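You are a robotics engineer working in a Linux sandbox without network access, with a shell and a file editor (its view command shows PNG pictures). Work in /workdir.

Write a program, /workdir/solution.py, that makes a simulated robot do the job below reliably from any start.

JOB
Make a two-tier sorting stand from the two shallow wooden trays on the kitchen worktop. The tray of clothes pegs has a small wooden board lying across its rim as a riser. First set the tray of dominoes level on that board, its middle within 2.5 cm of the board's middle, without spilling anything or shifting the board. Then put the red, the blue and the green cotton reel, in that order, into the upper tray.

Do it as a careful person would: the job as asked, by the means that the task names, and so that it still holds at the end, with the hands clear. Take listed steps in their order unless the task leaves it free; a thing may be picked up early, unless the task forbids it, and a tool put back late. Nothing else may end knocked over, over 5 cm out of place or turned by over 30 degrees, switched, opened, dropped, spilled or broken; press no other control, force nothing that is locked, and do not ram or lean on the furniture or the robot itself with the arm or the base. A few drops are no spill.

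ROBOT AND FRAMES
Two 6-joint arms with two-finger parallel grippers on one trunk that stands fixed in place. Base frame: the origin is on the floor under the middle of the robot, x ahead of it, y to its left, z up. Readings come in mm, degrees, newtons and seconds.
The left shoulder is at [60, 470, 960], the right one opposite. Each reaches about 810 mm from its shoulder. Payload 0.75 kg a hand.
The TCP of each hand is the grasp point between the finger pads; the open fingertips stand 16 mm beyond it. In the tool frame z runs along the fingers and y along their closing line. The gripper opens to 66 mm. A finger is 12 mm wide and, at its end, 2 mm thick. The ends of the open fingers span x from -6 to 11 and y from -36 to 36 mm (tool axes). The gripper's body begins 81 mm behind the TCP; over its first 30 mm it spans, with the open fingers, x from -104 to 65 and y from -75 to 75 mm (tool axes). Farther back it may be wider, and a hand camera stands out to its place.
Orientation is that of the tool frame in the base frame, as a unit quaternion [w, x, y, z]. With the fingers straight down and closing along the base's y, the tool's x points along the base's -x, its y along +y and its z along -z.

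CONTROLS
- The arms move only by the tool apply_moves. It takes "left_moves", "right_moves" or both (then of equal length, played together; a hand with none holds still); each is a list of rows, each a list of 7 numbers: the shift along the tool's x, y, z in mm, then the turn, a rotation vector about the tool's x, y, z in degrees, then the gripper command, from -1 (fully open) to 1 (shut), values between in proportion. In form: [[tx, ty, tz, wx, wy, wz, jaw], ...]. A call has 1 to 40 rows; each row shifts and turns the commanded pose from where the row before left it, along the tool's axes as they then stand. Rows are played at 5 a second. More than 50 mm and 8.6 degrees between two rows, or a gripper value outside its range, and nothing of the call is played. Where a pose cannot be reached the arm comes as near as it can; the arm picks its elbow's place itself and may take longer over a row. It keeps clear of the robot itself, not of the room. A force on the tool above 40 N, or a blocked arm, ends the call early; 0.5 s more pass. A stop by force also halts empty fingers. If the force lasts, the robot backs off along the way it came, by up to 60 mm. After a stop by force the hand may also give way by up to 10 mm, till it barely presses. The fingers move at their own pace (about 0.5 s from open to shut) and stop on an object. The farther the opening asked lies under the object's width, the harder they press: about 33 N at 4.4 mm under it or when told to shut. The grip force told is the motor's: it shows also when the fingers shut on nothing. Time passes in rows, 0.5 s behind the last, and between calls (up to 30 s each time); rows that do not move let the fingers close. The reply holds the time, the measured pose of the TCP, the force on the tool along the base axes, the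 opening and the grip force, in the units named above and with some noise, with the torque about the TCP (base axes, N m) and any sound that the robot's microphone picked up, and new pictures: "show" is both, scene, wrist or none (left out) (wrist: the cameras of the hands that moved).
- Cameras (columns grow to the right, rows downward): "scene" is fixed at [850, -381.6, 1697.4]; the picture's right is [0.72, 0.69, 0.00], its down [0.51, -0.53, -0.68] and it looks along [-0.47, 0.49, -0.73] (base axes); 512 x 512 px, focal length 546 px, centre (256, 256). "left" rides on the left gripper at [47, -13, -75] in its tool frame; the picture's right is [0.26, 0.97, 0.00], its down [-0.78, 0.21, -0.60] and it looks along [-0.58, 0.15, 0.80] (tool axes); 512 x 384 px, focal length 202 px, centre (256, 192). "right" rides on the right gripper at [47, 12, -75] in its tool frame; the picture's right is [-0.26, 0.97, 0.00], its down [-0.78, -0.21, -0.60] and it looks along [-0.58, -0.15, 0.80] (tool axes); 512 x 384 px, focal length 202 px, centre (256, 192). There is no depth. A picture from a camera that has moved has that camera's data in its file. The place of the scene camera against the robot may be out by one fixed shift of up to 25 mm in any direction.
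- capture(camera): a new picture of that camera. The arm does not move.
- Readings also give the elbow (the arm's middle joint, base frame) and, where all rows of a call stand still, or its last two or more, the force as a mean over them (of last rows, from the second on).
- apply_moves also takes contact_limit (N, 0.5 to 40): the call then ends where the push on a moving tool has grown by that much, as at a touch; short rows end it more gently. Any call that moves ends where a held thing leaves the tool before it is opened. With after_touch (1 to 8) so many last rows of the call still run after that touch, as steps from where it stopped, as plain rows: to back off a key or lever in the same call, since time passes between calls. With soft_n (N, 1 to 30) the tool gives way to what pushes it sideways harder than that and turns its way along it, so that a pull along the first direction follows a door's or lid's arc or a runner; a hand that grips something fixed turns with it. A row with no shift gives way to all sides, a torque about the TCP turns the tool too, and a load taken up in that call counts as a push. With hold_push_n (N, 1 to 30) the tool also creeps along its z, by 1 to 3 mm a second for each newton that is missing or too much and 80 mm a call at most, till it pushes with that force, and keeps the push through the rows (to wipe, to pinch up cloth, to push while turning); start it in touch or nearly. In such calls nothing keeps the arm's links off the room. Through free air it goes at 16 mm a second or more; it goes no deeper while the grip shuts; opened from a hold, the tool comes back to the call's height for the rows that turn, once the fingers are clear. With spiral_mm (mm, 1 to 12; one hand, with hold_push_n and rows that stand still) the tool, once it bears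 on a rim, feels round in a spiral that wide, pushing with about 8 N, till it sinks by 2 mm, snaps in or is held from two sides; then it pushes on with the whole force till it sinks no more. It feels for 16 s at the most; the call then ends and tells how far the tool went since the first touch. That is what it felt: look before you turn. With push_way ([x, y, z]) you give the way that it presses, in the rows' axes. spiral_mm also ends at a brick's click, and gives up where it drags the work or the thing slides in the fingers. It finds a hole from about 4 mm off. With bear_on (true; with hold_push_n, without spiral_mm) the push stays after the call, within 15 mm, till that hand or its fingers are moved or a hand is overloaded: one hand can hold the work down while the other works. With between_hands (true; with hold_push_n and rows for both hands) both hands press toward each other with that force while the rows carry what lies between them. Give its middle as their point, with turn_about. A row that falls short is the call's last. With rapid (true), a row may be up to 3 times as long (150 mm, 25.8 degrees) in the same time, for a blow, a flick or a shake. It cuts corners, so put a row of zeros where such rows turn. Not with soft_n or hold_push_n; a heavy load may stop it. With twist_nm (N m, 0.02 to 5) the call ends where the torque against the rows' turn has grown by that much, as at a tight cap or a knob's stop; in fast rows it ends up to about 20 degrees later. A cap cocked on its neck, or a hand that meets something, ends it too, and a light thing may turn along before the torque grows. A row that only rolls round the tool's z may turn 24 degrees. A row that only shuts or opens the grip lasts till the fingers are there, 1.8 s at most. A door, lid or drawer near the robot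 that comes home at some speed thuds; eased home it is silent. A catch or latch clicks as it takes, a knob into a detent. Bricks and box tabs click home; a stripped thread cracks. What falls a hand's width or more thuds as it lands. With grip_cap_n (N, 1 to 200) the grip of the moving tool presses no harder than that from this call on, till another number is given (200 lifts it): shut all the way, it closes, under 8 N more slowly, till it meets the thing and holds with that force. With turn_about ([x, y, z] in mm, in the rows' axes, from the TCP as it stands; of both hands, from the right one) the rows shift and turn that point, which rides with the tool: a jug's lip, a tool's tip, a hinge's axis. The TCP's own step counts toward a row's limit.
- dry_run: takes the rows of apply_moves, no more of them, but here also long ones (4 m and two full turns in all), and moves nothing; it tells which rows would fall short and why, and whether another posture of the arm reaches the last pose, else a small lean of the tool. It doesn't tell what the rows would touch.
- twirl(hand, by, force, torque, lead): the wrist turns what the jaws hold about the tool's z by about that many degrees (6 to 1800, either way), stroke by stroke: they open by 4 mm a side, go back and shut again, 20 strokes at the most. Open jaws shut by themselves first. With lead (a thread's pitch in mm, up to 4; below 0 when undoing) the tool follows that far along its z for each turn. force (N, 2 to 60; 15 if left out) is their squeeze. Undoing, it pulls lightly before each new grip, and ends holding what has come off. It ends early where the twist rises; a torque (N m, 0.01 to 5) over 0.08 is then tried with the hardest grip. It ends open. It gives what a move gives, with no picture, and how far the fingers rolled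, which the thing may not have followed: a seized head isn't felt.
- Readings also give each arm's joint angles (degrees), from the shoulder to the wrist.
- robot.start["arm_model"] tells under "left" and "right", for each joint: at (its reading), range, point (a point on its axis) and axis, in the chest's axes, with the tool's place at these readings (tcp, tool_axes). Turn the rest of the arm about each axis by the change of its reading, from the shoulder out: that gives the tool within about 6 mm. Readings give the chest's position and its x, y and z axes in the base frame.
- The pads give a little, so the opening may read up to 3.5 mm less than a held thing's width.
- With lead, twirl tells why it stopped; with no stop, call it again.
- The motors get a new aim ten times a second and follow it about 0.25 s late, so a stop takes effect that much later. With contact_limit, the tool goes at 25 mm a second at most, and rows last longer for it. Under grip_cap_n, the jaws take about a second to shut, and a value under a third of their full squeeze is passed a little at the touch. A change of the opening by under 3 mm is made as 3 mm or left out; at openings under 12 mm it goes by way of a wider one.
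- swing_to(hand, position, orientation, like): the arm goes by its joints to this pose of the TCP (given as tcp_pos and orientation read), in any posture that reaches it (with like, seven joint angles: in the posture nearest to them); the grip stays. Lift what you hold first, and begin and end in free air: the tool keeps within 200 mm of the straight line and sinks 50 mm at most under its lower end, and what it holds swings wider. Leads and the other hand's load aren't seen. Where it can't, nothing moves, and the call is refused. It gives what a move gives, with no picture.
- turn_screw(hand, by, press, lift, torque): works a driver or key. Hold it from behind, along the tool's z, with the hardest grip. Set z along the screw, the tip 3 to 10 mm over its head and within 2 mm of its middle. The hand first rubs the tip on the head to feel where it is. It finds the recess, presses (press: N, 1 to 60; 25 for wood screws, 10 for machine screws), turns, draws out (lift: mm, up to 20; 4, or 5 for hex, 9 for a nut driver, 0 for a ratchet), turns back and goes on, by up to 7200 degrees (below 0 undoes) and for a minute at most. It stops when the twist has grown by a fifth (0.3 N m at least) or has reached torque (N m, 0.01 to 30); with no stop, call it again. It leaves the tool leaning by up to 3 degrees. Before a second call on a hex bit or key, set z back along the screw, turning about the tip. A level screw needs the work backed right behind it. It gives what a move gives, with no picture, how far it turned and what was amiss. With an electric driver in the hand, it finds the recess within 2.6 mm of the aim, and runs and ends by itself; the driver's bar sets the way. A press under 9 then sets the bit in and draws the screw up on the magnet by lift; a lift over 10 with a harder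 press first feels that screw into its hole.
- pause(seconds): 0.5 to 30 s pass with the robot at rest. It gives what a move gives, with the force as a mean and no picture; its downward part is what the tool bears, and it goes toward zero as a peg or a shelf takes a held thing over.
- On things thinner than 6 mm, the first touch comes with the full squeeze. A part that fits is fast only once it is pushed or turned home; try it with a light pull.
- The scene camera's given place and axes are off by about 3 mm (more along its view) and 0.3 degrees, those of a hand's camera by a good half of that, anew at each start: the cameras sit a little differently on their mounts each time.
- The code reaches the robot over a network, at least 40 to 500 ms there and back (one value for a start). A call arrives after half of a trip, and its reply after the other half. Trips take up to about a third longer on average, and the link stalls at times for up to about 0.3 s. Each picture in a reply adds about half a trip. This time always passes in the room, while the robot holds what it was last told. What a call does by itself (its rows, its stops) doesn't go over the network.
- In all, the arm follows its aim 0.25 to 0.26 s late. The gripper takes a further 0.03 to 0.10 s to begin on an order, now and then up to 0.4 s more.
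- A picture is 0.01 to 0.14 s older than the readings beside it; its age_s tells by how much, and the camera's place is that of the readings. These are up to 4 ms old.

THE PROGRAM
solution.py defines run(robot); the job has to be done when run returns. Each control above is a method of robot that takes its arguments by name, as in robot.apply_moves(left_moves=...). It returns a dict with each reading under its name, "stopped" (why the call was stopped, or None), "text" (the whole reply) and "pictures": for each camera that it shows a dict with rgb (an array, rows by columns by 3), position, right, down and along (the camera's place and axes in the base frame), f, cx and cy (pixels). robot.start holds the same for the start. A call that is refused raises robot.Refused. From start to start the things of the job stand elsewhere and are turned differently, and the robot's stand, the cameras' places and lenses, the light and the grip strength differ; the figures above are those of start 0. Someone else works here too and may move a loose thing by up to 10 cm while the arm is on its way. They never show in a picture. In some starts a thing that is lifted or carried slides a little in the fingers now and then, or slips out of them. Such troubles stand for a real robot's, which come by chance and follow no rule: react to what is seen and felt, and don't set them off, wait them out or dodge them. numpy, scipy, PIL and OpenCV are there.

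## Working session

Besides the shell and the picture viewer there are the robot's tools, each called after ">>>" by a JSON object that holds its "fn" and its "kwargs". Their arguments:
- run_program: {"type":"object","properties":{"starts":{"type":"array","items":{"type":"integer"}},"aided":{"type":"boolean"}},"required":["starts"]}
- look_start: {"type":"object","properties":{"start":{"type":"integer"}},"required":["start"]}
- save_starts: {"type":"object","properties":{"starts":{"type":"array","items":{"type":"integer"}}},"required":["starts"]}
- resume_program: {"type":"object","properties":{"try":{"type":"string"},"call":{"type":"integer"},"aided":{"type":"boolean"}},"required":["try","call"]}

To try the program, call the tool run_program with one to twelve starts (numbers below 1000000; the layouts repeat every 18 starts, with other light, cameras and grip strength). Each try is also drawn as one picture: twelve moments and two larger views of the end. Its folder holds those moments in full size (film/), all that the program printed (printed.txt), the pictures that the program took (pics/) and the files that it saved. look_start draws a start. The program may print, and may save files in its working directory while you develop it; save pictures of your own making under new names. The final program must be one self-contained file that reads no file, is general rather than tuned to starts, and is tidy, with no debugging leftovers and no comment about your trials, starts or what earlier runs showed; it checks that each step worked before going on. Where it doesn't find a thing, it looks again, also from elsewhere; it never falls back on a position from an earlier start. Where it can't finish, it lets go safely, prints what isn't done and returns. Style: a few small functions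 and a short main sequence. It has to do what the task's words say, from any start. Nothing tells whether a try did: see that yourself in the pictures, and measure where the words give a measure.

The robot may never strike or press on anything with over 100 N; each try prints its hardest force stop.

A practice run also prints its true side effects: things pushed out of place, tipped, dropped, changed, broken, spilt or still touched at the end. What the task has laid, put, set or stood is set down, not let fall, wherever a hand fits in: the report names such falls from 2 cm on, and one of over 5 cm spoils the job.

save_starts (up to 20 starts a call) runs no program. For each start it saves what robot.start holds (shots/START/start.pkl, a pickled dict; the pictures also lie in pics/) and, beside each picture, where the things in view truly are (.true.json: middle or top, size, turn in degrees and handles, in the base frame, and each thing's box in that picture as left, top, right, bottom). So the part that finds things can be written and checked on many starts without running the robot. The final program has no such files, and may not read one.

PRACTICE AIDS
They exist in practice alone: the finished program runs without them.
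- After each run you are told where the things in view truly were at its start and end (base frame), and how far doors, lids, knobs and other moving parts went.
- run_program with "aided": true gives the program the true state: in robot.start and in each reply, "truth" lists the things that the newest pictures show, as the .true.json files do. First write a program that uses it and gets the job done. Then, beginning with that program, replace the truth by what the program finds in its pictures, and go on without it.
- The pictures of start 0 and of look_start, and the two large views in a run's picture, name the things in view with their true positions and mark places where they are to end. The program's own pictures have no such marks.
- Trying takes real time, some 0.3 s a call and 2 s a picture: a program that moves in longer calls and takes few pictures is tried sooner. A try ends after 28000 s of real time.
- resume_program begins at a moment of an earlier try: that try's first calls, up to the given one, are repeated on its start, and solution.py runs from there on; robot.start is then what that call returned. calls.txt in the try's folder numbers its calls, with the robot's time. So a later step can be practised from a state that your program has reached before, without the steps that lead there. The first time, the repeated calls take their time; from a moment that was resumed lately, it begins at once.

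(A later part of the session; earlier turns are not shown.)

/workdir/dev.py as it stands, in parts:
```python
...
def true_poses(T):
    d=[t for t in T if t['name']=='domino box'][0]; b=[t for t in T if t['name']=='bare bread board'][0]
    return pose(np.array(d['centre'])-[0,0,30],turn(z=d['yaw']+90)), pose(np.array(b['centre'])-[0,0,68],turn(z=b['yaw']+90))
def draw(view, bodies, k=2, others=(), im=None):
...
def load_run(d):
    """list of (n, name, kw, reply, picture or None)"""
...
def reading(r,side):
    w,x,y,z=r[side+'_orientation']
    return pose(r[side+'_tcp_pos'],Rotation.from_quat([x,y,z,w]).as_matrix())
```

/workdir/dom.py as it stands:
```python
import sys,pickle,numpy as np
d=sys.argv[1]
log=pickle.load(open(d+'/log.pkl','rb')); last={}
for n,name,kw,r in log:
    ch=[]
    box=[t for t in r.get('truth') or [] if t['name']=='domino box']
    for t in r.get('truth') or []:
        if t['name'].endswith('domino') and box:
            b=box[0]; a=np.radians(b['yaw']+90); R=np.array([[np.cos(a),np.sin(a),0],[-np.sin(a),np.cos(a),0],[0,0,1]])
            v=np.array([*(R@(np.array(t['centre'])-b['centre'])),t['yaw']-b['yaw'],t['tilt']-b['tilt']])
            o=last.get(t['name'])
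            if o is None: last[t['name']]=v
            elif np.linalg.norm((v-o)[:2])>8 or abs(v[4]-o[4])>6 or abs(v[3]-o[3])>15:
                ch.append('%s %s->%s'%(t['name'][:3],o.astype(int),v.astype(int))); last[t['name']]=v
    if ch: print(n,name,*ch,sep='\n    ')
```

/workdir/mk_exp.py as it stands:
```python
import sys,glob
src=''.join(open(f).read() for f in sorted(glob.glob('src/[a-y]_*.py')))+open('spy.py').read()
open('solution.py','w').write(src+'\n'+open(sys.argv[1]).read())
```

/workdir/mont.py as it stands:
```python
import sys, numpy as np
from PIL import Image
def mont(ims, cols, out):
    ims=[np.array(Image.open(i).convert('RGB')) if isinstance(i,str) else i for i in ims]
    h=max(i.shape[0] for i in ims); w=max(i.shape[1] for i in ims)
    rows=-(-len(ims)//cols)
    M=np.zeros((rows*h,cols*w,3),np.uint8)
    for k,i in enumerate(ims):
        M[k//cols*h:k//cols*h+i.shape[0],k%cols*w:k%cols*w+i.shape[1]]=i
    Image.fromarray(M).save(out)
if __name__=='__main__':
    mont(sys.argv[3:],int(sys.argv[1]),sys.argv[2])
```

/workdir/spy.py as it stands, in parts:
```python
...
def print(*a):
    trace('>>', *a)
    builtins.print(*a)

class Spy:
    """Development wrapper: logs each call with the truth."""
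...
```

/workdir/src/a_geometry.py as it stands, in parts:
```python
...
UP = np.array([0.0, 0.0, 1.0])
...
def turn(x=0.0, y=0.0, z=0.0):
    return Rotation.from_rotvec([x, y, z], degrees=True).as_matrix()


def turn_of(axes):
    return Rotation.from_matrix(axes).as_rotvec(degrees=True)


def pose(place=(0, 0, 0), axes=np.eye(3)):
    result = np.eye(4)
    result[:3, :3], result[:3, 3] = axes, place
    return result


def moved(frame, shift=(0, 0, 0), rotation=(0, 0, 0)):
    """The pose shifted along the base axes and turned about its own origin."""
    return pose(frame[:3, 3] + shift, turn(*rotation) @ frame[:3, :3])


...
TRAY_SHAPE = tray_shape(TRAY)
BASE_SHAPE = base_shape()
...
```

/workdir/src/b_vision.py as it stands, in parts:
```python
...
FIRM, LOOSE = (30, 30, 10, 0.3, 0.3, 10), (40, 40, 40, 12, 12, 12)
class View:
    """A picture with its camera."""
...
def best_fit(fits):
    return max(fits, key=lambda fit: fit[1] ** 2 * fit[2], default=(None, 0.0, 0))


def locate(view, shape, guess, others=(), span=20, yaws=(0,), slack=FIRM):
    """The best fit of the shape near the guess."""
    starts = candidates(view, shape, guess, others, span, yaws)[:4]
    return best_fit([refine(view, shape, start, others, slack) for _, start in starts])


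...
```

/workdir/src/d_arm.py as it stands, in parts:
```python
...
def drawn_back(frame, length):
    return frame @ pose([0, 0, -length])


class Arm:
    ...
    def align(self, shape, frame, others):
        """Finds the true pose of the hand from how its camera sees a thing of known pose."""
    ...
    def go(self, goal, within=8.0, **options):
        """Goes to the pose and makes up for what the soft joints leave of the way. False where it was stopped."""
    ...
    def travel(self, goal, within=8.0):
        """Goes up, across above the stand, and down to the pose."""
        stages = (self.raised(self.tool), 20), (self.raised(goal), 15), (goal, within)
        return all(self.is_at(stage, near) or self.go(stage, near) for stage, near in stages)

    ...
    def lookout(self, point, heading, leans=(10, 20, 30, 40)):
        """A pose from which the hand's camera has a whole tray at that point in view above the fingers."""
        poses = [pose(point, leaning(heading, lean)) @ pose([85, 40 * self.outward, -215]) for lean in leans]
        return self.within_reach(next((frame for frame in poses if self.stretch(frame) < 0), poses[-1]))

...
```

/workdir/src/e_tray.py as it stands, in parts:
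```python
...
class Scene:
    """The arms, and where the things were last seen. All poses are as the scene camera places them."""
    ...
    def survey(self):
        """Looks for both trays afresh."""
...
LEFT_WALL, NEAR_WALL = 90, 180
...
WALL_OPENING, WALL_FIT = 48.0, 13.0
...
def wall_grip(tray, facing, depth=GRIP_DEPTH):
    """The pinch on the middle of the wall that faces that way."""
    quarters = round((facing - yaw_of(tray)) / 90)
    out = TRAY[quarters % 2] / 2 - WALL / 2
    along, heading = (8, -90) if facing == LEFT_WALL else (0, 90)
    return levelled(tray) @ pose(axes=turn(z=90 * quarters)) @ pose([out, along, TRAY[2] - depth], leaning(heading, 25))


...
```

```bash
cd /workdir; cat > t27.py <<'E'
from dev import *
def trace(*a): pass
import dev; dev.trace=trace
def true_tool(pic,read,tray,base):
    view=View(pic); tcp=read[:3,3]; fits=[]
    for tilt in ([0,0],[3,0],[-3,0],[0,3],[0,-3]):
        guess=pose(tcp,turn(*tilt))@moved(tray,-tcp)
        fits.append(locate(view,TRAY_SHAPE,guess,[(BASE_SHAPE,base)],24,(-6,-3,0,3,6),LOOSE))
        if fits[-1][1]>0.9 and fits[-1][2]>100: break
    seen,sh,c=best_fit(fits)
    t=tray@np.linalg.inv(seen)@read
    return t[:3,3]-read[:3,3],turn_of(read[:3,:3].T@t[:3,:3]),sh,c,seen
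ims=[]
for d in sorted(glob.glob('runs/018_*')+glob.glob('runs/014_*')):
    L=load_run(d); T={}; last=None; k=0; out=[]
    for n,name,kw,r,p in L:
        for t in r.get('truth') or []: T[t['name']]=t
        if 'left_tcp_pos' in r: last=r
        if name=='capture' and kw['camera']=='left':
            tray,base=true_poses(T.values())
            if last['left_opening']>40 and k==0 or last['left_opening']<10 and k==1:
                o,s,sh,c,seen=true_tool(p,reading(last,'left'),tray,base)
                out.append('%s %s %.2f %d'%(o,s,sh,c)); k+=1
                if k==2:
                    if len(ims)<6: ims.append(draw(View(p),[(TRAY_SHAPE,seen)],1))
                    break
    print(d[5:],' | '.join(out),flush=True)
cv2.imwrite('dbg/a.png',np.vstack([np.hstack(ims[:3]),np.hstack(ims[3:6])])[...,::-1])
E
python3 t27.py
```

```text
014_start108 [-0.  -1.7 -0.5] [ 1.4  0.2 -3.6] 0.83 216 | [-29.7   7.1  -4.5] [-0.9 -2.5 -2.6] 0.94 62
014_start109 [1.7 3.1 1.3] [-2.2  0.8  1.2] 0.92 230 | [-11.5   3.4  -4.7] [ 2.8 -2.7  4. ] 0.83 54
014_start110 [ 5.3 -1.6  0.6] [-0.7 -1.3 -4.9] 0.96 237 | [ 9.3  1.7 -1.5] [-1.9 -6.1  2. ] 0.98 58
014_start111 [-2.4 -2.4  2.1] [ 1.3 -0.1 -1.2] 0.90 237 | [17.2  3.1 -3.4] [ 1.4 -3.3  0.4] 0.98 57
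014_start112 [ 1.2 -1.1 -1.2] [ 0.4 -0.2  1.1] 0.95 245 | [-2.3  4.6 -5.1] [ 1.  -3.8  4.6] 0.95 57
014_start113 [2.8 3.3 0.9] [-1.3  1.4  2.5] 0.97 251 | [18.7  6.5  3.6] [-0.7 -3.1  6. ] 0.87 54
014_start114 [-3.6  3.1  1.9] [0.8 2.6 1.5] 0.95 248 | [ 4.3 12.2  2.9] [ 1.  -1.7  1.3] 0.91 58
014_start115 [-0.6 -2.7  1.7] [0.8 1.5 2.3] 0.98 246 | [-15.7   3.2  -1.9] [ 0.8 -3.3  5.6] 0.96 54
018_start113 [2.8 3.4 0.8] [-1.3  1.3  2.5] 0.98 253 | [11.4  6.8 -6.3] [ 0.  -0.8  5.4] 0.92 49
018_start116 [1.6 7.7 3.5] [-4.2 -0.6 -2. ] 0.99 249 | [-10.4  -0.6  -4. ] [-0.2  0.3  2.6] 0.89 65
018_start117 [ 2.5 -2.5  0.2] [-2.  -2.3 -1.7] 0.94 244 | [-11.    0.1  -6.5] [-2.  -3.8  2.2] 0.91 74
018_start118 [-2.3 -6.6 -2.9] [ 3.2  2.1 -1.2] 0.89 237 | [18.   5.9 -5.1] [ 2.3 -4.8  1.2] 0.98 42
018_start119 [1.8 3.  0.3] [-1.2  1.9 -2.2] 0.92 233 | [-21.8   8.4  -7. ] [ 0.6 -0.4  0.1] 0.95 57
018_start120 [-14.5  -7.4   3.2] [ 3.4  6.2 -2. ] 0.94 234 | [ 9.7 13.4 -7.3] [ 4.1  1.  -1.2] 0.95 39
018_start121 [ 4.   1.1 -0.7] [-0.2  0.4 -5.7] 0.99 239 | [-21.2   3.1  -4.8] [ 0.2 -3.6 -0.9] 0.97 57
018_start122 [ 0.4 -0.1  3.6] [-0.5 -0.4  0.1] 0.87 229 | [-19.    4.3  -3.4] [ 1.  -2.8  2.7] 0.96 64
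018_start123 [-5.8 -7.9  3.4] [ 1.9 -0.   1.3] 0.91 239 | [24.2  3.  -0. ] [ 2.2 -3.4  2.9] 0.96 46
018_start124 [2.2 5.6 3.5] [-1.9  1.6  1.7] 0.88 208 | [20.7 10.2 -4. ] [-0.9 -0.6  4.7] 0.96 52
018_start125 [ 4.2  2.8 -1.2] [-1.2  0.8  2.1] 0.98 246 | [-11.7   3.   -6.8] [ 4.8 -1.2  2. ] 0.96 68
```

View /workdir/dbg/a.png

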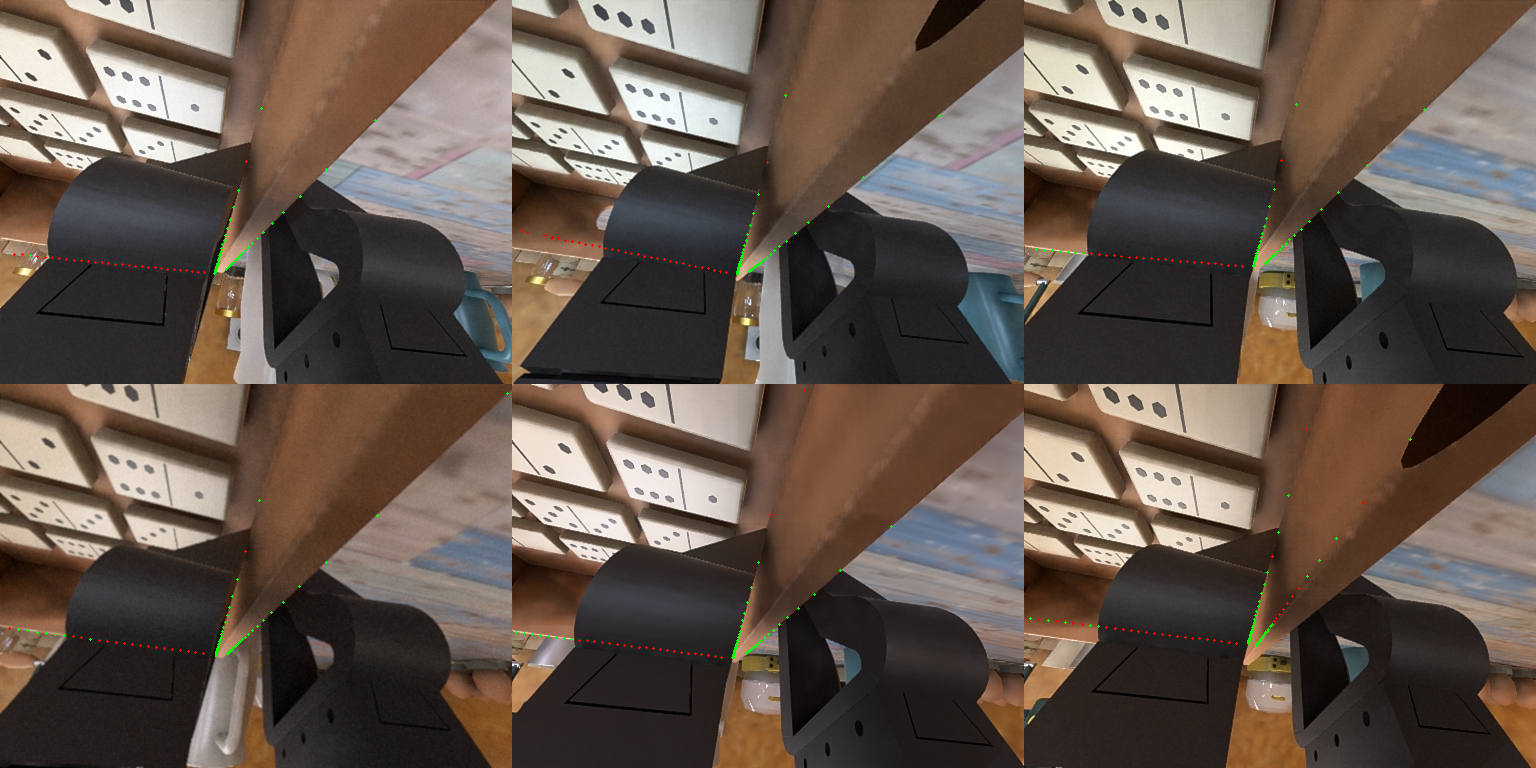

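```bash
cd /workdir; python3 - <<'E'
import pickle
for s in (120,118,116,123):
    log=pickle.load(open(f'runs/018_start{s}/log.pkl','rb'))
    print(s)
    for n,name,kw,r in log[:27]:
        if 'left_joint angles' in r and n in (1,4,7,8,11,19,24,26): print('  ',n,r['left_joint angles'],r['left_tcp_pos'])
E
grep -v "^   fit\|capture" runs/018_start118/trace.txt | cut -c1-190 | awk '/in tray\?|on worktop/{exit} {print}' | sed -n 14,50p; grep -v "^   fit\|capture" runs/018_start121/trace.txt | cut -c1-190 | awk '/in tray\?|on worktop/{exit} {print}' | sed -n 12,30p;  grep -v "^   fit\|capture" runs/018_start113/trace.txt | cut -c1-190 | awk '/in tray\?|on worktop/{exit} {print}' | sed -n 14,40p
```

```text
120
   1 [-25.2, -20.9, 0.0, 91.2, 0.0, 111.2, -25.2] [264.6, 565.9, 1163.1]
   4 [65.3, -14.7, 0.0, 90.2, -10.5, 101.3, 62.7] [210.6, 228.6, 1144.5]
   7 [53.3, -15.9, 0.0, 102.2, -26.7, 78.2, 53.8] [325.4, 260.5, 1112.4]
   8 [52.7, -16.5, 0.0, 122.8, -31.2, 59.2, 64.3] [323.0, 271.7, 1011.0]
   11 [49.4, -7.1, 0.0, 126.2, -35.6, 47.6, 69.3] [348.6, 265.3, 948.9]
   19 [48.9, -5.8, 0.0, 128.0, -37.6, 44.4, 71.7] [350.8, 266.7, 934.5]
   24 [44.5, -10.3, 0.0, 128.6, -27.0, 41.1, 54.2] [348.7, 269.8, 949.0]
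   26 [44.5, -10.5, 0.0, 128.0, -27.5, 41.4, 53.7] [351.6, 268.9, 954.1]
118
   1 [-25.2, -21.0, 0.0, 90.7, 0.1, 111.5, -25.2] [263.9, 565.6, 1166.0]
   4 [33.2, -38.4, 0.0, 108.8, -6.4, 101.7, 31.7] [214.1, 395.0, 1135.7]
   7 [1.0, -40.0, 0.0, 117.2, -3.0, 74.6, 0.2] [299.9, 475.9, 1118.8]
   8 [1.5, -39.4, 0.0, 137.4, -4.5, 54.9, 2.7] [304.1, 476.2, 1011.1]
   19 [-4.9, -29.0, 0.0, 144.2, 6.0, 40.5, -8.7] [321.2, 478.4, 942.2]
   26 [-9.3, -29.1, 0.0, 134.9, 12.1, 51.9, -19.2] [333.4, 481.5, 987.7]
116
   1 [-25.2, -21.0, 0.0, 90.7, 0.2, 111.5, -25.2] [263.9, 565.7, 1165.7]
   4 [20.8, -38.4, 0.0, 107.6, -4.3, 101.9, 19.6] [225.6, 423.0, 1141.8]
   7 [-10.3, -36.6, 0.0, 114.7, 8.6, 77.8, -13.3] [305.0, 485.3, 1117.9]
   8 [-10.4, -35.5, 0.0, 136.4, 10.1, 55.8, -17.5] [309.4, 486.4, 1001.3]
123
   1 [-25.2, -20.9, 0.0, 90.6, 0.0, 111.6, -25.4] [263.9, 566.0, 1165.9]
   4 [51.2, -18.2, 0.0, 95.0, -8.6, 97.7, 49.8] [254.7, 275.4, 1135.5]
   7 [28.2, -18.8, 0.0, 102.5, -13.4, 75.3, 30.8] [370.9, 353.9, 1115.1]
   8 [28.3, -19.0, 0.0, 124.3, -16.7, 54.3, 37.1] [363.4, 359.6, 1003.7]
   11 [25.7, -9.5, 0.0, 127.0, -18.2, 41.9, 38.7] [392.1, 356.5, 946.2]
 #14 30s l [330 475 943] z [ 26   3 -51] F [ 1 -3 10] op 13.4 2  TRAY [334 376 935] yaw 0 tilt 0
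 #15 30s l [328 475 938] z [ 26   3 -51] F [-1 -3 10] op 13.4 1  TRAY [334 377 935] yaw 0 tilt 0
 #16 32s l [328 476 938] z [ 26   3 -51] F [-3 -2  9] op 7.0 33  TRAY [335 381 935] yaw 1 tilt 0
follow base [370.7 -47.5 906.1] tray [337.8 364.1 906.1] [-0.   0.   0.4]
 #19 35s l [321 478 942] z [ 24  -2 -52] F [  4  -2 -18] op 7.7 34  TRAY [336 382 941] yaw 5 tilt 0
watch 0.99 [ 0.2  0.  -0.4  5.6 -3.   4. ] depth 30
 #21 37s l [330 477 961] z [ 24  -4 -52] F [ -1  -1 -14] op 7.7 33  TRAY [338 379 935] yaw 2 tilt 0
watch 0.97 [  0.3   0.9 -31.1   6.1  -5.8   4.3] depth -1
 #23 40s l [331 480 991] z [ 22  -4 -53] F [-11  -4 -13] op 8.2 33  TRAY [334 382 960] yaw 0 tilt 3
watch 0.95 [ -0.6   1.  -30.6   9.3  -7.2   5.8] depth -0
follow base [370.8 -47.5 906.1] tray [335.5 365.5 928. ] [ 2.3  1.9 -0.5]
 #26 43s l [333 482 988] z [ 23  -6 -52] F [9 0 0] op 8.2 33  TRAY [339 383 961] yaw 1 tilt 1
 #27 44s l [330 481 979] z [ 23  -6 -52] F [10  1  0] op 8.2 33  TRAY [336 383 952] yaw 1 tilt 1
 #28 45s l [329 482 973] z [ 24  -6 -52] F [15  2 -2] op 8.2 33  TRAY [336 384 946] yaw 1 tilt 1
 #29 47s l [330 481 966] z [ 25  -2 -52] F [15  4  0] op 7.4 33  TRAY [336 384 937] yaw 1 tilt 1
 #30 49s l [331 480 967] z [ 25  -2 -51] F [11  3  3] op 30.5 0  TRAY [335 384 935] yaw 1 tilt 0
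 #31 51s l [ 310  487 1049] z [ 25  -2 -52] F [  2  -3 -10] op 30.5 0  TRAY [335 384 935] yaw 1 tilt 0
 #32 52s l [ 309  487 1120] z [ 26  -2 -51] F [ -7  -2 -11] op 30.5 0  TRAY [335 384 935] yaw 1 tilt 0
 #33 54s l [ 260  564 1166] z [  0   0 -57] F [ -9  -6 -13] op 30.5 0  TRAY [335 384 935] yaw 1 tilt 0
follow base [370.8 -47.4 906.1] tray [338.7 367.6 906.2] [-0.   0.   0.8]
placed 416.24919354663257
 #35 55s l [ 214  432 1136] z [ 16   6 -55] F [ 6 -3 11] op 48.5 0  TRAY [335 384 935] yaw 1 tilt 0
follow base [370.8 -47.4 906.2] tray [338.7 367.6 906.2] [-0.   0.   0.8]
align left 0.91 229 1 offset [  2.4 -21.5  -3.1] skew [ 3.6  1.9 -0.9]
 #38 58s l [ 299  485 1118] z [ 26   4 -51] F [-1 -2  8] op 48.5 0  TRAY [335 384 935] yaw 1 tilt 0
 #39 59s l [ 302  485 1011] z [ 26   4 -51] F [0 2 8] op 48.5 0  TRAY [335 384 935] yaw 1 tilt 0
follow base [370.8 -47.4 906.2] tray [338.8 367.5 906.2] [-0.   0.   0.8]
 #41 62s l [327 486 955] z [ 26   4 -51] F [1 1 9] op 48.5 0  TRAY [335 384 935] yaw 1 tilt 0
follow base [370.8 -47.4 906.2] tray [338.7 367.5 906.2] [-0.   0.   0.8]
 #43 64s l [327 485 954] z [ 26   4 -51] F [ 0 -1  5] op 13.7 1  TRAY [336 386 935] yaw 1 tilt 0
 #44 65s l [327 485 950] z [ 26   4 -51] F [ 1 -3  9] op 13.7 1  TRAY [336 386 935] yaw 1 tilt 0
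 #45 66s l [327 485 944] z [ 26   4 -51] F [ 1 -2 10] op 13.9 1  TRAY [336 386 935] yaw 1 tilt 0
 #46 68s l [327 486 940] z [ 26   4 -51] F [-1 -1  9] op 13.9 1  TRAY [336 387 935] yaw 1 tilt 0
 #47 69s l [327 487 940] z [ 26   4 -51] F [ 1 -1  9] op 7.0 33  TRAY [337 391 935] yaw 3 tilt 0
follow base [370.7 -47.4 906.2] tray [340.5 374.7 906.2] [-0.   0.   2.3]
 #50 72s l [320 489 944] z [ 24  -1 -52] F [  4  -2 -19] op 7.7 33  TRAY [338 393 939] yaw 6 tilt 1
watch 0.99 [ 0.4  0.2 -0.3  6.  -2.9  3.9] depth 29
follow base [386.3 -43.3 910.9] tray [363.4 299.  910.9] [ 0.   0.  -0.5]
 #13 30s l [333 409 949] z [ 24   0 -52] F [-5  4  0] op 13.0 0  TRAY [345 312 935] yaw 0 tilt 0
 #14 32s l [334 407 946] z [ 25  -1 -52] F [ 0  1 10] op 13.0 0  TRAY [345 312 935] yaw 0 tilt 0
 #15 32s l [332 408 938] z [ 25   0 -52] F [-1 -2  9] op 13.0 0  TRAY [345 312 935] yaw 0 tilt 0
 #16 34s l [333 408 935] z [ 24   0 -52] F [-2 -1  7] op 13.0 0  TRAY [345 312 935] yaw 0 tilt 0
 #17 35s l [333 408 935] z [ 24   0 -52] F [-3 -2  9] op 6.8 33  TRAY [345 312 935] yaw 0 tilt 0
follow base [386.3 -43.3 911. ] tray [363.4 299.1 910.9] [ 0.   0.  -0.5]
 #20 38s l [329 411 938] z [ 22  -5 -53] F [  6  -4 -16] op 7.3 33  TRAY [340 313 937] yaw 0 tilt 1
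watch 0.99 [-0.3 -0.1  0.1  5.7 -2.2  0.9] depth 31
 #22 40s l [333 409 953] z [ 22  -6 -53] F [  4  -2 -19] op 7.5 32  TRAY [344 312 951] yaw 0 tilt 1
watch 0.99 [-0.1 -0.  -0.1  6.2 -2.   1.1] depth 31
follow base [386.3 -43.4 911. ] tray [362.8 299.9 927.5] [ 1.1  0.3 -0.2]
 #25 43s l [ 338  407 1030] z [ 23  -7 -52] F [-2  0 -1] op 0.0 25 STOP stopped in row 6 (left hand): the held thing left the tool; the comman TRAY [350 314 935] yaw 1 tilt 0
 #26 45s l [ 338  407 1030] z [ 23  -7 -52] F [-1  0 -1] op 29.9 0  TRAY [350 314 935] yaw 1 tilt 0
 #27 47s l [ 317  412 1108] z [ 22  -7 -52] F [ 4 -1 -8] op 29.9 0  TRAY [350 314 935] yaw 1 tilt 0
 #28 48s l [ 260  563 1166] z [  0   0 -57] F [ -8  -5 -13] op 29.9 0  TRAY [350 314 935] yaw 1 tilt 0
follow base [386.3 -43.4 911. ] tray [368.1 301.4 911.1] [0.  0.  0.8]
placed 345.24311104442666
 #30 51s l [ 224  357 1136] z [ 10   0 -56] F [0 2 7] op 48.1 0  TRAY [350 314 935] yaw 1 tilt 0
 #14 33s l [324 407 949] z [ 25  -1 -51] F [-7  0 -4] op 12.9 0  TRAY [336 312 935] yaw 0 tilt 0
 #15 34s l [327 407 946] z [ 26  -1 -51] F [0 1 8] op 12.9 0  TRAY [336 312 935] yaw 0 tilt 0
 #16 36s l [324 406 938] z [ 26  -1 -51] F [-1  0  8] op 12.9 0  TRAY [336 312 935] yaw 0 tilt 0
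 #17 37s l [324 407 933] z [ 25  -1 -51] F [-2 -1  8] op 12.9 0  TRAY [336 312 935] yaw 0 tilt 0
 #18 38s l [324 407 932] z [ 25  -1 -51] F [-6  2  4] op 6.6 25  TRAY [336 313 935] yaw 0 tilt 0
follow base [379.7 -70.2 907.8] tray [346.6 322.4 907.7] [-0.  0. -0.]
 #21 42s l [320 408 937] z [ 23  -7 -52] F [  7  -4 -17] op 7.8 25  TRAY [331 312 940] yaw 1 tilt 1
watch 0.99 [-0.1 -0.3 -0.3  5.6 -1.6  1.5] depth 31
 #23 46s l [325 409 952] z [ 24  -7 -52] F [  5  -3 -17] op 7.8 25  TRAY [336 312 954] yaw 0 tilt 0
watch 0.99 [-0.4 -0.3  0.   5.8 -1.6  1.7] depth 32
follow base [379.7 -70.2 907.8] tray [345.5 321.8 926.4] [-0.7  0.4  0.5]
 #26 50s l [ 332  409 1052] z [ 24  -7 -52] F [  4   0 -15] op 7.8 25  TRAY [ 342  313 1053] yaw 0 tilt 1
watch 0.99 [-0.5 -0.2  0.1  5.8 -1.4  1.6] depth 32
follow base [379.7 -70.2 907.7] tray [ 351.3  324.7 1024.6] [ 0.2 -0.2  0.1]
 #29 60s l [ 360   13 1051] z [ 25  -6 -51] F [-10  23 -15] op 7.8 24  TRAY [ 374  -78 1038] yaw 0 tilt 4
watch 0.97 [ -0.    0.2 -14.5   6.4  -1.3   1.7] depth 17
 #31 62s l [ 359   14 1064] z [ 24  -7 -52] F [-2  2 -5] op 7.8 25  TRAY [ 374  -78 1052] yaw 1 tilt 2
watch 0.98 [ -0.    0.3 -14.6   6.3  -1.1   1.7] depth 17
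follow base [379.6 -70.2 907.8] tray [ 383.3  -66.  1024.5] [ 1.5 -0.3  0.8]
 #34 66s l [ 358    9 1042] z [ 23  -8 -52] F [  8 -18   2] op 7.8 25  TRAY [ 371  -83 1031] yaw 0 tilt 1
 #35 67s l [ 358   11 1023] z [ 23  -8 -52] F [ 13 -27   0] op 7.8 24  TRAY [ 372  -81 1013] yaw 0 tilt 1
 #36 69s l [ 356   12 1026] z [ 24  -7 -52] F [ -2   7 -14] op 7.8 25  TRAY [ 370  -79 1015] yaw 0 tilt 2
 #37 70s l [ 356   12 1028] z [ 24  -7 -52] F [ -5  10 -10] op 7.8 24  TRAY [ 370  -79 1016] yaw 0 tilt 2
 #38 72s l [ 357   12 1028] z [ 24  -6 -52] F [ -9  22 -12] op 7.8 25  TRAY [ 370  -80 1016] yaw -1 tilt 2
 #39 74s l [ 357   11 1021] z [ 24  -6 -52] F [-10  20 -10] op 7.2 25  TRAY [ 370  -81 1012] yaw -1 tilt 0
 #40 75s l [ 358   10 1020] z [ 24  -6 -52] F [ 1 -3  4] op 7.2 25  TRAY [ 370  -82 1011] yaw -1 tilt 0
 #41 77s l [ 357    9 1020] z [ 24  -6 -52] F [-1  0  0] op 30.3 0  TRAY [ 370  -82 1011] yaw -1 tilt 0
```

```bash
cd /workdir; python3 dom.py runs/018_start120 | head -50; python3 dom.py runs/018_start121 | head -30; python3 - <<'E'
from PIL import Image
import glob
fs=['runs/018_start120/pics/040_left.png']+sorted(glob.glob('runs/018_start120/pics/*right.png'))[1:2]+['runs/018_start119/pics/033_left.png']
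ims=[Image.open(f).convert('RGB') for f in fs]
W=Image.new('RGB',(512*3,384))
for i,m in enumerate(ims): W.paste(m,(512*i,0))
W.save('dbg/a.png')
E
```

```text
29
    apply_moves
    3-3 [ 15  55 -21   0   0]->[ 12  45 -21   4   0]
    1-6 [-21  56 -21   0   0]->[-20  26 -17 184 170]
    4-6 [ 51  56 -21   0   0]->[ 50  38 -21   4   0]
    0-6 [-55  56 -21   0   0]->[-59  41 -21  -1   0]
    3-5 [ 16   0 -21   0   0]->[ 13 -19 -21   1   0]
    2-3 [-20  -1 -21   0   0]->[-22 -20 -21   3   0]
    0-0 [-91  55 -21   0   0]->[-96  32 -17 -15 161]
    5-6 [ 52   0 -21   0   0]->[ 50 -13 -21  -5   0]
    1-2 [-55   0 -21   0   0]->[-60 -20 -21   0   0]
    0-2 [-91   1 -21   0   0]->[-98 -21 -17  -4  10]
    4-4 [ 15 -56 -21   0   0]->[  8 -68 -21   2   0]
31
    apply_moves
    2-5 [-21 -57 -21   0   0]->[-26 -68 -21   3   0]
36
    capture
    0-4 [-91 -55 -21   0   0]->[-97 -69 -21   1   0]
    1-4 [-57 -56 -21   0   0]->[-59 -68 -21   0   0]
43
    apply_moves
    0-0 [-96  32 -17 -15 161]->[-94  32 -21 -10 180]
82
    apply_moves
    0-0 [-94  32 -21 -10 180]->[ 51 -67 -21   1   0]
95
    apply_moves
    0-0 [ 51 -67 -21   1   0]->[-94  31 -21 -10 180]
96
    apply_moves
    0-0 [-94  31 -21 -10 180]->[ 51 -67 -21   1   0]
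    0-0 [ 51 -67 -21   1   0]->[-94  31 -21 -10 180]
97
    capture
    0-0 [-94  31 -21 -10 180]->[ 51 -67 -21   1   0]
    0-0 [ 51 -67 -21   1   0]->[-94  31 -21 -10 180]
98
    apply_moves
    0-0 [-94  31 -21 -10 180]->[ 51 -67 -21   1   0]
116
    apply_moves
    0-0 [ 51 -67 -21   1   0]->[-94  31 -21 -10 180]
117
    apply_moves
    0-0 [-94  31 -21 -10 180]->[ 51 -67 -21   1   0]
125
    apply_moves
    0-0 [ 51 -67 -21   1   0]->[-94  31 -21 -10 180]
137
28
    swing_to
    0-4 [-91 -55 -21   0   0]->[-91 -63 -21   1   0]
32
    capture
    1-4 [-57 -56 -21   0   0]->[-57 -66 -21   0   0]
72
    apply_moves
    0-0 [-91  55 -21   0   0]->[ 51 -61 -21  -1   0]
120
    apply_moves
    0-0 [ 51 -61 -21  -1   0]->[-90  56 -21   5   0]
134
    apply_moves
    0-0 [-90  56 -21   5   0]->[ 51 -61 -21  -1   0]
144
    apply_moves
    0-0 [ 51 -61 -21  -1   0]->[-90  56 -21   5   0]
```

View /workdir/dbg/a.png

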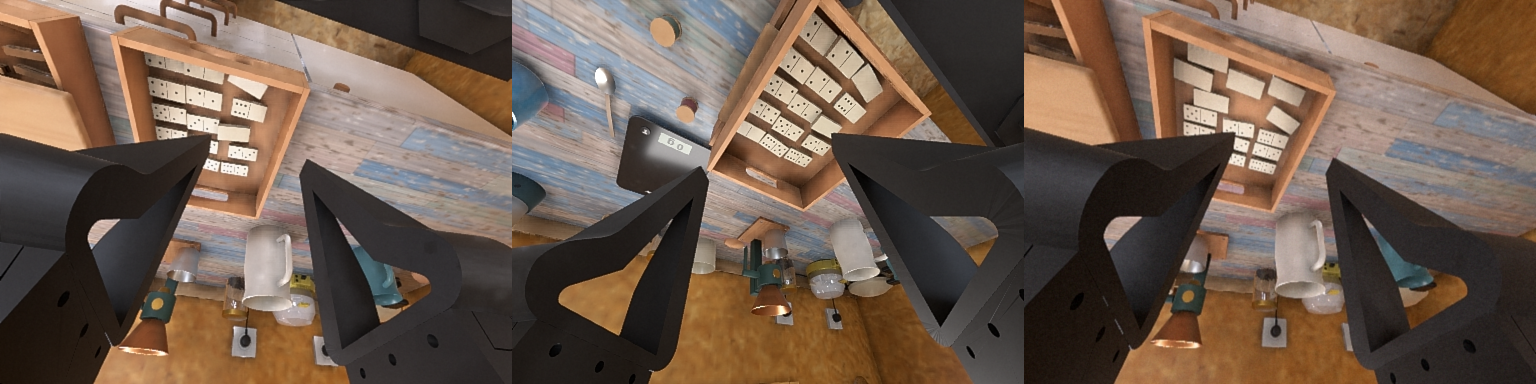

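```bash
cd /workdir; cat > exp2.py <<'E'
def run(robot):
    import traceback
    try:
        robot = Spy(robot)
        scene = Scene(robot); scene.survey()
        arm, astride = scene.left, wall_grip(scene.tray, LEFT_WALL, 13)
        arm.width = WALL_OPENING
        arm.travel(arm.lookout(scene.tray[:3, 3] + 30 * UP, 0), 15)
        arm.align(TRAY_SHAPE, scene.tray, [(BASE_SHAPE, scene.base)])
        arm.travel(drawn_back(astride, 90), 4); arm.view()
        arm.go(drawn_back(astride, 55), 4); arm.view()
        arm.go(drawn_back(astride, 25), 4, speed=50); arm.view()
        arm.go(astride, 3, speed=50, contact_limit=20); arm.view()
    except Exception:
        trace(traceback.format_exc()); print("CRASH")
E
python3 mk_exp.py exp2.py
```

```text
(no output)
```

>>> {"fn": "run_program", "kwargs": {"starts": [120,118,116,123,114], "aided": true}}

```text
start 120: the program ran to its end; ended at 29 s after 15 calls; force stops 0; side effects: none; picture: runs/019_start120/film.png
truly, at the start (base frame, mm): domino box middle [343.0, 163.0, 935.0], turned -90.0 degrees; bare bread board middle [370.0, -80.0, 973.0], turned -90.0 degrees; cotton reel middle [481.0, -233.0, 924.0], turned -77.0 degrees; cotton reel middle [365.0, -358.0, 924.0], turned 48.0 degrees; cotton reel middle [388.0, -292.0, 924.0], turned -127.0 degrees; clothes peg middle [290.0, -125.0, 916.0], turned -86.0 degrees; clothes peg middle [264.0, -123.0, 916.0], turned -86.0 degrees; clothes peg middle [319.0, -125.0, 916.0], turned -94.0 degrees; peg box middle [370.0, -80.0, 935.0], turned -90.0 degrees; clothes peg middle [292.0, -38.0, 916.0], turned -85.0 degrees; clothes peg middle [264.0, -38.0, 916.0], turned -95.0 degrees; clothes peg middle [319.0, -37.0, 916.0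], turned -96.0 degrees; clothes peg middle [462.0, -121.0, 916.0], turned -88.0 degrees; clothes peg middle [434.0, -37.0, 916.0], turned -92.0 degrees; 0-6 domino middle [288.0, 219.0, 914.0], turned -90.0 degrees; 1-6 domino middle [322.0, 219.0, 914.0], turned -90.0 degrees
truly, at the end (base frame, mm): domino box middle [343.0, 163.0, 935.0], turned -90.0 degrees; bare bread board middle [370.0, -80.0, 973.0], turned -90.0 degrees; cotton reel middle [481.0, -233.0, 924.0], turned -77.0 degrees; cotton reel middle [365.0, -358.0, 924.0], turned 48.0 degrees; cotton reel middle [388.0, -292.0, 924.0], turned -127.0 degrees; 3-3 domino middle [358.0, 218.0, 914.0], turned -90.0 degrees; 1-6 domino middle [322.0, 219.0, 914.0], turned -90.0 degrees; 4-6 domino middle [394.0, 219.0, 914.0], turned -90.0 degrees; 0-6 domino middle [288.0, 219.0, 914.0], turned -90.0 degrees; 0-0 domino middle [252.0, 218.0, 914.0], turned -90.0 degrees; 3-5 domino middle [359.0, 163.0, 914.0], turned -90.0 degrees; 2-3 domino middle [323.0, 162.0, 914.0], turned -90.0 degrees; 5-6 domino middle [395.0, 163.0, 914.0], turned -90.0 degrees; 1-2 domino middle [288.0, 163.0, 914.0], turned -90.0 degrees; 0-2 domino middle [252.0, 164.0, 914.0], turned -90.0 degrees; 4-4 domino middle [358.0, 107.0, 914.0], turned -90.0 degrees
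truly, parts that move: kitchen scale tare button slides from 0 (shut) to 2 (open) mm: -0 at the start, -0 to -0 on the way, -0 at the end

start 118: the program ran to its end; ended at 26 s after 15 calls; force stops 0; side effects: none; picture: runs/019_start118/film.png
truly, at the start (base frame, mm): domino box middle [334.0, 373.0, 935.0], turned -90.0 degrees; bare bread board middle [370.0, -30.0, 973.0], turned -90.0 degrees; cotton reel middle [443.0, -241.0, 924.0], turned 125.0 degrees; cotton reel middle [400.0, -366.0, 924.0], turned -106.0 degrees; cotton reel middle [288.0, -311.0, 924.0], turned 132.0 degrees; clothes peg middle [292.0, 12.0, 916.0], turned -85.0 degrees; clothes peg middle [264.0, 12.0, 916.0], turned -95.0 degrees; clothes peg middle [319.0, 13.0, 916.0], turned -96.0 degrees; peg box middle [370.0, -30.0, 935.0], turned -90.0 degrees; clothes peg middle [264.0, -73.0, 916.0], turned -86.0 degrees; clothes peg middle [290.0, -75.0, 916.0], turned -86.0 degrees; clothes peg middle [434.0, 13.0, 916.0], turned -92.0 degrees; clothes peg middle [462.0, 12.0, 916.0], turned -85.0 degrees; clothes peg middle [430.0, -71.0, 916.0], turned -94.0 degrees; clothes peg middle [462.0, -71.0, 916.0], turned -88.0 degrees; 1-4 domino middle [277.0, 317.0, 914.0], turned -90.0 degrees
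truly, at the end (base frame, mm): domino box middle [334.0, 373.0, 935.0], turned -90.0 degrees; bare bread board middle [370.0, -30.0, 973.0], turned -90.0 degrees; cotton reel middle [443.0, -241.0, 924.0], turned 125.0 degrees; cotton reel middle [400.0, -366.0, 924.0], turned -106.0 degrees; cotton reel middle [288.0, -311.0, 924.0], turned 132.0 degrees; 1-6 domino middle [313.0, 429.0, 914.0], turned -90.0 degrees; 3-3 domino middle [349.0, 428.0, 914.0], turned -90.0 degrees; 0-6 domino middle [279.0, 429.0, 914.0], turned -90.0 degrees; 4-6 domino middle [385.0, 429.0, 914.0], turned -90.0 degrees; 2-3 domino middle [314.0, 372.0, 914.0], turned -90.0 degrees; 3-5 domino middle [350.0, 373.0, 914.0], turned -90.0 degrees; 1-2 domino middle [279.0, 373.0, 914.0], turned -90.0 degrees; 5-6 domino middle [386.0, 373.0, 914.0], turned -90.0 degrees; 0-2 domino middle [243.0, 374.0, 914.0], turned -90.0 degrees; 4-4 domino middle [349.0, 317.0, 914.0], turned -90.0 degrees; 2-5 domino middle [313.0, 316.0, 914.0], turned -90.0 degrees

start 116: the program ran to its end; ended at 29 s after 14 calls; force stops 0; side effects: none; picture: runs/019_start116/film.png
truly, at the start (base frame, mm): domino box middle [345.0, 393.0, 935.0], turned -90.0 degrees; bare bread board middle [370.0, 20.0, 973.0], turned -90.0 degrees; cotton reel middle [444.0, -171.0, 924.0], turned -65.0 degrees; cotton reel middle [398.0, -299.0, 924.0], turned -129.0 degrees; cotton reel middle [499.0, -158.0, 924.0], turned -140.0 degrees; clothes peg middle [290.0, -25.0, 916.0], turned -86.0 degrees; clothes peg middle [264.0, -23.0, 916.0], turned -86.0 degrees; clothes peg middle [264.0, 62.0, 916.0], turned -95.0 degrees; clothes peg middle [292.0, 62.0, 916.0], turned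 -85.0 degrees; clothes peg middle [319.0, -25.0, 916.0], turned -94.0 degrees; clothes peg middle [319.0, 63.0, 916.0], turned -96.0 degrees; peg box middle [370.0, 20.0, 935.0], turned -90.0 degrees; clothes peg middle [430.0, -21.0, 916.0], turned -94.0 degrees; clothes peg middle [434.0, 63.0, 916.0], turned -92.0 degrees; clothes peg middle [462.0, -21.0, 916.0], turned -88.0 degrees; clothes peg middle [462.0, 62.0, 916.0], turned -85.0 degrees
truly, at the end (base frame, mm): domino box middle [345.0, 393.0, 935.0], turned -90.0 degrees; bare bread board middle [370.0, 20.0, 973.0], turned -90.0 degrees; cotton reel middle [444.0, -171.0, 924.0], turned -65.0 degrees; cotton reel middle [398.0, -299.0, 924.0], turned -129.0 degrees; cotton reel middle [499.0, -158.0, 924.0], turned -140.0 degrees; 1-6 domino middle [324.0, 449.0, 914.0], turned -90.0 degrees; 3-3 domino middle [360.0, 448.0, 914.0], turned -90.0 degrees; 0-6 domino middle [290.0, 449.0, 914.0], turned -90.0 degrees; 4-6 domino middle [396.0, 449.0, 914.0], turned -90.0 degrees; 0-0 domino middle [254.0, 448.0, 914.0], turned -90.0 degrees; 2-3 domino middle [325.0, 392.0, 914.0], turned -90.0 degrees; 3-5 domino middle [361.0, 393.0, 914.0], turned -90.0 degrees; 1-2 domino middle [290.0, 393.0, 914.0], turned -90.0 degrees; 5-6 domino middle [397.0, 393.0, 914.0], turned -90.0 degrees; 0-2 domino middle [254.0, 394.0, 914.0], turned -90.0 degrees; 2-5 domino middle [324.0, 336.0, 914.0], turned -90.0 degrees

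start 123: the program ran to its end; ended at 27 s after 15 calls; force stops 0; side effects: none; picture: runs/019_start123/film.png
truly, at the start (base frame, mm): domino box middle [396.0, 251.0, 935.0], turned -90.0 degrees; bare bread board middle [420.0, 20.0, 973.0], turned -90.0 degrees; cotton reel middle [548.0, -130.0, 924.0], turned -169.0 degrees; cotton reel middle [473.0, -277.0, 924.0], turned -113.0 degrees; cotton reel middle [377.0, -290.0, 924.0], turned -130.0 degrees; clothes peg middle [314.0, 62.0, 916.0], turned -95.0 degrees; clothes peg middle [342.0, 62.0, 916.0], turned -85.0 degrees; clothes peg middle [369.0, 63.0, 916.0], turned -96.0 degrees; clothes peg middle [314.0, -23.0, 916.0], turned -86.0 degrees; clothes peg middle [340.0, -25.0, 916.0], turned -86.0 degrees; clothes peg middle [369.0, -25.0, 916.0], turned -94.0 degrees; peg box middle [420.0, 20.0, 935.0], turned -90.0 degrees; 0-4 domino middle [305.0, 196.0, 914.0], turned -90.0 degrees; 1-4 domino middle [339.0, 195.0, 914.0], turned -90.0 degrees; 2-5 domino middle [375.0, 194.0, 914.0], turned -90.0 degrees; 4-4 domino middle [411.0, 195.0, 914.0], turned -90.0 degrees
truly, at the end (base frame, mm): domino box middle [396.0, 251.0, 935.0], turned -90.0 degrees; bare bread board middle [420.0, 20.0, 973.0], turned -90.0 degrees; cotton reel middle [548.0, -130.0, 924.0], turned -169.0 degrees; cotton reel middle [473.0, -277.0, 924.0], turned -113.0 degrees; cotton reel middle [377.0, -290.0, 924.0], turned -130.0 degrees; 1-6 domino middle [376.0, 307.0, 914.0], turned -90.0 degrees; 3-3 domino middle [411.0, 306.0, 914.0], turned -90.0 degrees; 0-6 domino middle [341.0, 307.0, 914.0], turned -90.0 degrees; 4-6 domino middle [447.0, 307.0, 914.0], turned -90.0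 degrees; 0-0 domino middle [305.0, 306.0, 914.0], turned -90.0 degrees; 2-3 domino middle [376.0, 250.0, 914.0], turned -90.0 degrees; 3-5 domino middle [413.0, 251.0, 914.0], turned -90.0 degrees; 1-2 domino middle [341.0, 251.0, 914.0], turned -90.0 degrees; 5-6 domino middle [448.0, 250.0, 914.0], turned -90.0 degrees; 0-2 domino middle [305.0, 252.0, 914.0], turned -90.0 degrees; 4-4 domino middle [411.0, 195.0, 914.0], turned -90.0 degrees

start 114: the program ran to its end; ended at 27 s after 15 calls; force stops 0; side effects: none; picture: runs/019_start114/film.png
truly, at the start (base frame, mm): domino box middle [358.0, 264.0, 935.0], turned -90.0 degrees; bare bread board middle [370.0, 20.0, 973.0], turned -90.0 degrees; cotton reel middle [453.0, -271.0, 924.0], turned -175.0 degrees; cotton reel middle [491.0, -119.0, 924.0], turned -29.0 degrees; cotton reel middle [260.0, -185.0, 924.0], turned -29.0 degrees; clothes peg middle [264.0, 62.0, 916.0], turned -95.0 degrees; clothes peg middle [292.0, 62.0, 916.0], turned -85.0 degrees; clothes peg middle [319.0, 63.0, 916.0], turned -96.0 degrees; 0-4 domino middle [267.0, 209.0, 914.0], turned -90.0 degrees; 1-4 domino middle [301.0, 208.0, 914.0], turned -90.0 degrees; clothes peg middle [264.0, -23.0, 916.0], turned -86.0 degrees; clothes peg middle [290.0, -25.0, 916.0], turned -86.0 degrees; 2-5 domino middle [337.0, 207.0, 914.0], turned -90.0 degrees; clothes peg middle [319.0, -25.0, 916.0], turned -94.0 degrees; peg box middle [370.0, 20.0, 935.0], turned -90.0 degrees; 4-4 domino middle [373.0, 208.0, 914.0], turned -90.0 degrees
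truly, at the end (base frame, mm): domino box middle [358.0, 264.0, 935.0], turned -90.0 degrees; bare bread board middle [370.0, 20.0, 973.0], turned -90.0 degrees; cotton reel middle [453.0, -271.0, 924.0], turned -175.0 degrees; cotton reel middle [491.0, -119.0, 924.0], turned -29.0 degrees; cotton reel middle [260.0, -185.0, 924.0], turned -29.0 degrees; 1-6 domino middle [338.0, 320.0, 914.0], turned -90.0 degrees; 3-3 domino middle [373.0, 319.0, 914.0], turned -90.0 degrees; 0-6 domino middle [303.0, 320.0, 914.0], turned -90.0 degrees; 4-6 domino middle [409.0, 320.0, 914.0], turned -90.0 degrees; 0-0 domino middle [267.0, 319.0, 914.0], turned -90.0 degrees; 2-3 domino middle [338.0, 263.0, 914.0], turned -90.0 degrees; 3-5 domino middle [375.0, 264.0, 914.0], turned -90.0 degrees; 1-2 domino middle [303.0, 264.0, 914.0], turned -90.0 degrees; 5-6 domino middle [410.0, 264.0, 914.0], turned -90.0 degrees; 0-2 domino middle [267.0, 265.0, 914.0], turned -90.0 degrees; 4-4 domino middle [373.0, 208.0, 914.0], turned -90.0 degrees
```

```bash
cd /workdir; cat > t28.py <<'E'
from dev import *
def trace(*a): pass
import dev; dev.trace=trace
exec(open('t27.py').read().split('ims=[]')[0].split('dev.trace=trace')[1])
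rows=[]
for d in sorted(glob.glob('runs/019_*')):
    L=load_run(d); T={}; last=None; out=[]; ims=[]
    for n,name,kw,r,p in L:
        for t in r.get('truth') or []: T[t['name']]=t
        if 'left_tcp_pos' in r: last=r
        if name=='capture' and kw['camera']=='left':
            tray,base=true_poses(T.values())
            o,s,sh,c,seen=true_tool(p,reading(last,'left'),tray,base)
            out.append('%s %s %.2f %d'%(o,s,sh,c)); ims.append(draw(View(p),[(TRAY_SHAPE,seen)],1))
    rows.append(np.hstack(ims[1:]))
    print(d[5:],*out,sep='\n   ',flush=True)
cv2.imwrite('dbg/a.png',np.vstack([rows[0],rows[3]])[...,::-1])
E
python3 t28.py
```

```text
019_start114
   [-3.5  3.1  2. ] [0.7 2.7 1.5] 0.94 246
   [ -4.5   7.9 -12. ] [ 2.2 -0.8 -0.4] 0.85 81
   [-34.1  11.  -25.9] [ 3.8 -8.1  0. ] 0.83 80
   [-11.3  11.2 -18.1] [ 1.9 -5.2  0.9] 0.71 70
   [-11.4  12.5 -10.6] [-0.1 -3.   2.1] 0.88 67
019_start116
   [1.6 7.3 3.5] [-4.3 -0.6 -2. ] 1.00 250
   [ 46.4  12.  -26.2] [ 3.6  1.7 -1.8] 0.85 84
   [  4.    6.8 -21. ] [ 0.4 -4.   1.2] 0.79 67
   [-40.1   6.1 -20.5] [ 0.1 -7.3  3.9] 0.68 84
   [-59.2   4.  -12. ] [-0.3 -4.   4.5] 0.89 89
019_start118
   [-2.  -6.6 -2.8] [ 3.2  2.2 -1.2] 0.91 241
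   [-14.9  -8.7   6.1] [ 0.4 -0.5 -2.6] 0.72 81
   [-28.4   2.8 -29.3] [  2.5 -12.1  -1.7] 0.80 70
   [-14.4   4.1 -21.5] [ 2.7 -9.4 -2.1] 0.87 71
   [-25.7   4.8 -11.3] [ 1.3 -5.4 -2.1] 0.91 74
019_start120
   [-15.8  -6.5   3.1] [ 3.4  5.9 -2.1] 0.91 228
   [-8.8 -1.5 -4.7] [ 0.7  0.6 -4.8] 0.91 84
   [-20.3   5.6 -11.3] [ 4.2  2.7 -8. ] 0.96 70
   [ -5.2   7.4 -13.2] [ 2.2  2.1 -7.1] 0.75 63
   [-29.1   7.9  -6. ] [ 2.5  3.5 -8.4] 0.92 71
019_start123
   [-5.6 -8.2  3.5] [ 1.9 -0.   1.3] 0.91 238
   [ 3.5 -0.4 -5.8] [ 4.1 -2.5 -0.6] 0.95 87
   [ 4.7 -0.8 -9.9] [ 3.4 -4.8 -0.2] 0.76 68
   [-21.1   0.5 -11.3] [ 2.4 -8.5  1.5] 0.70 73
   [-29.7   3.   -2.9] [-4.7 -5.2  4.9] 0.87 68
```

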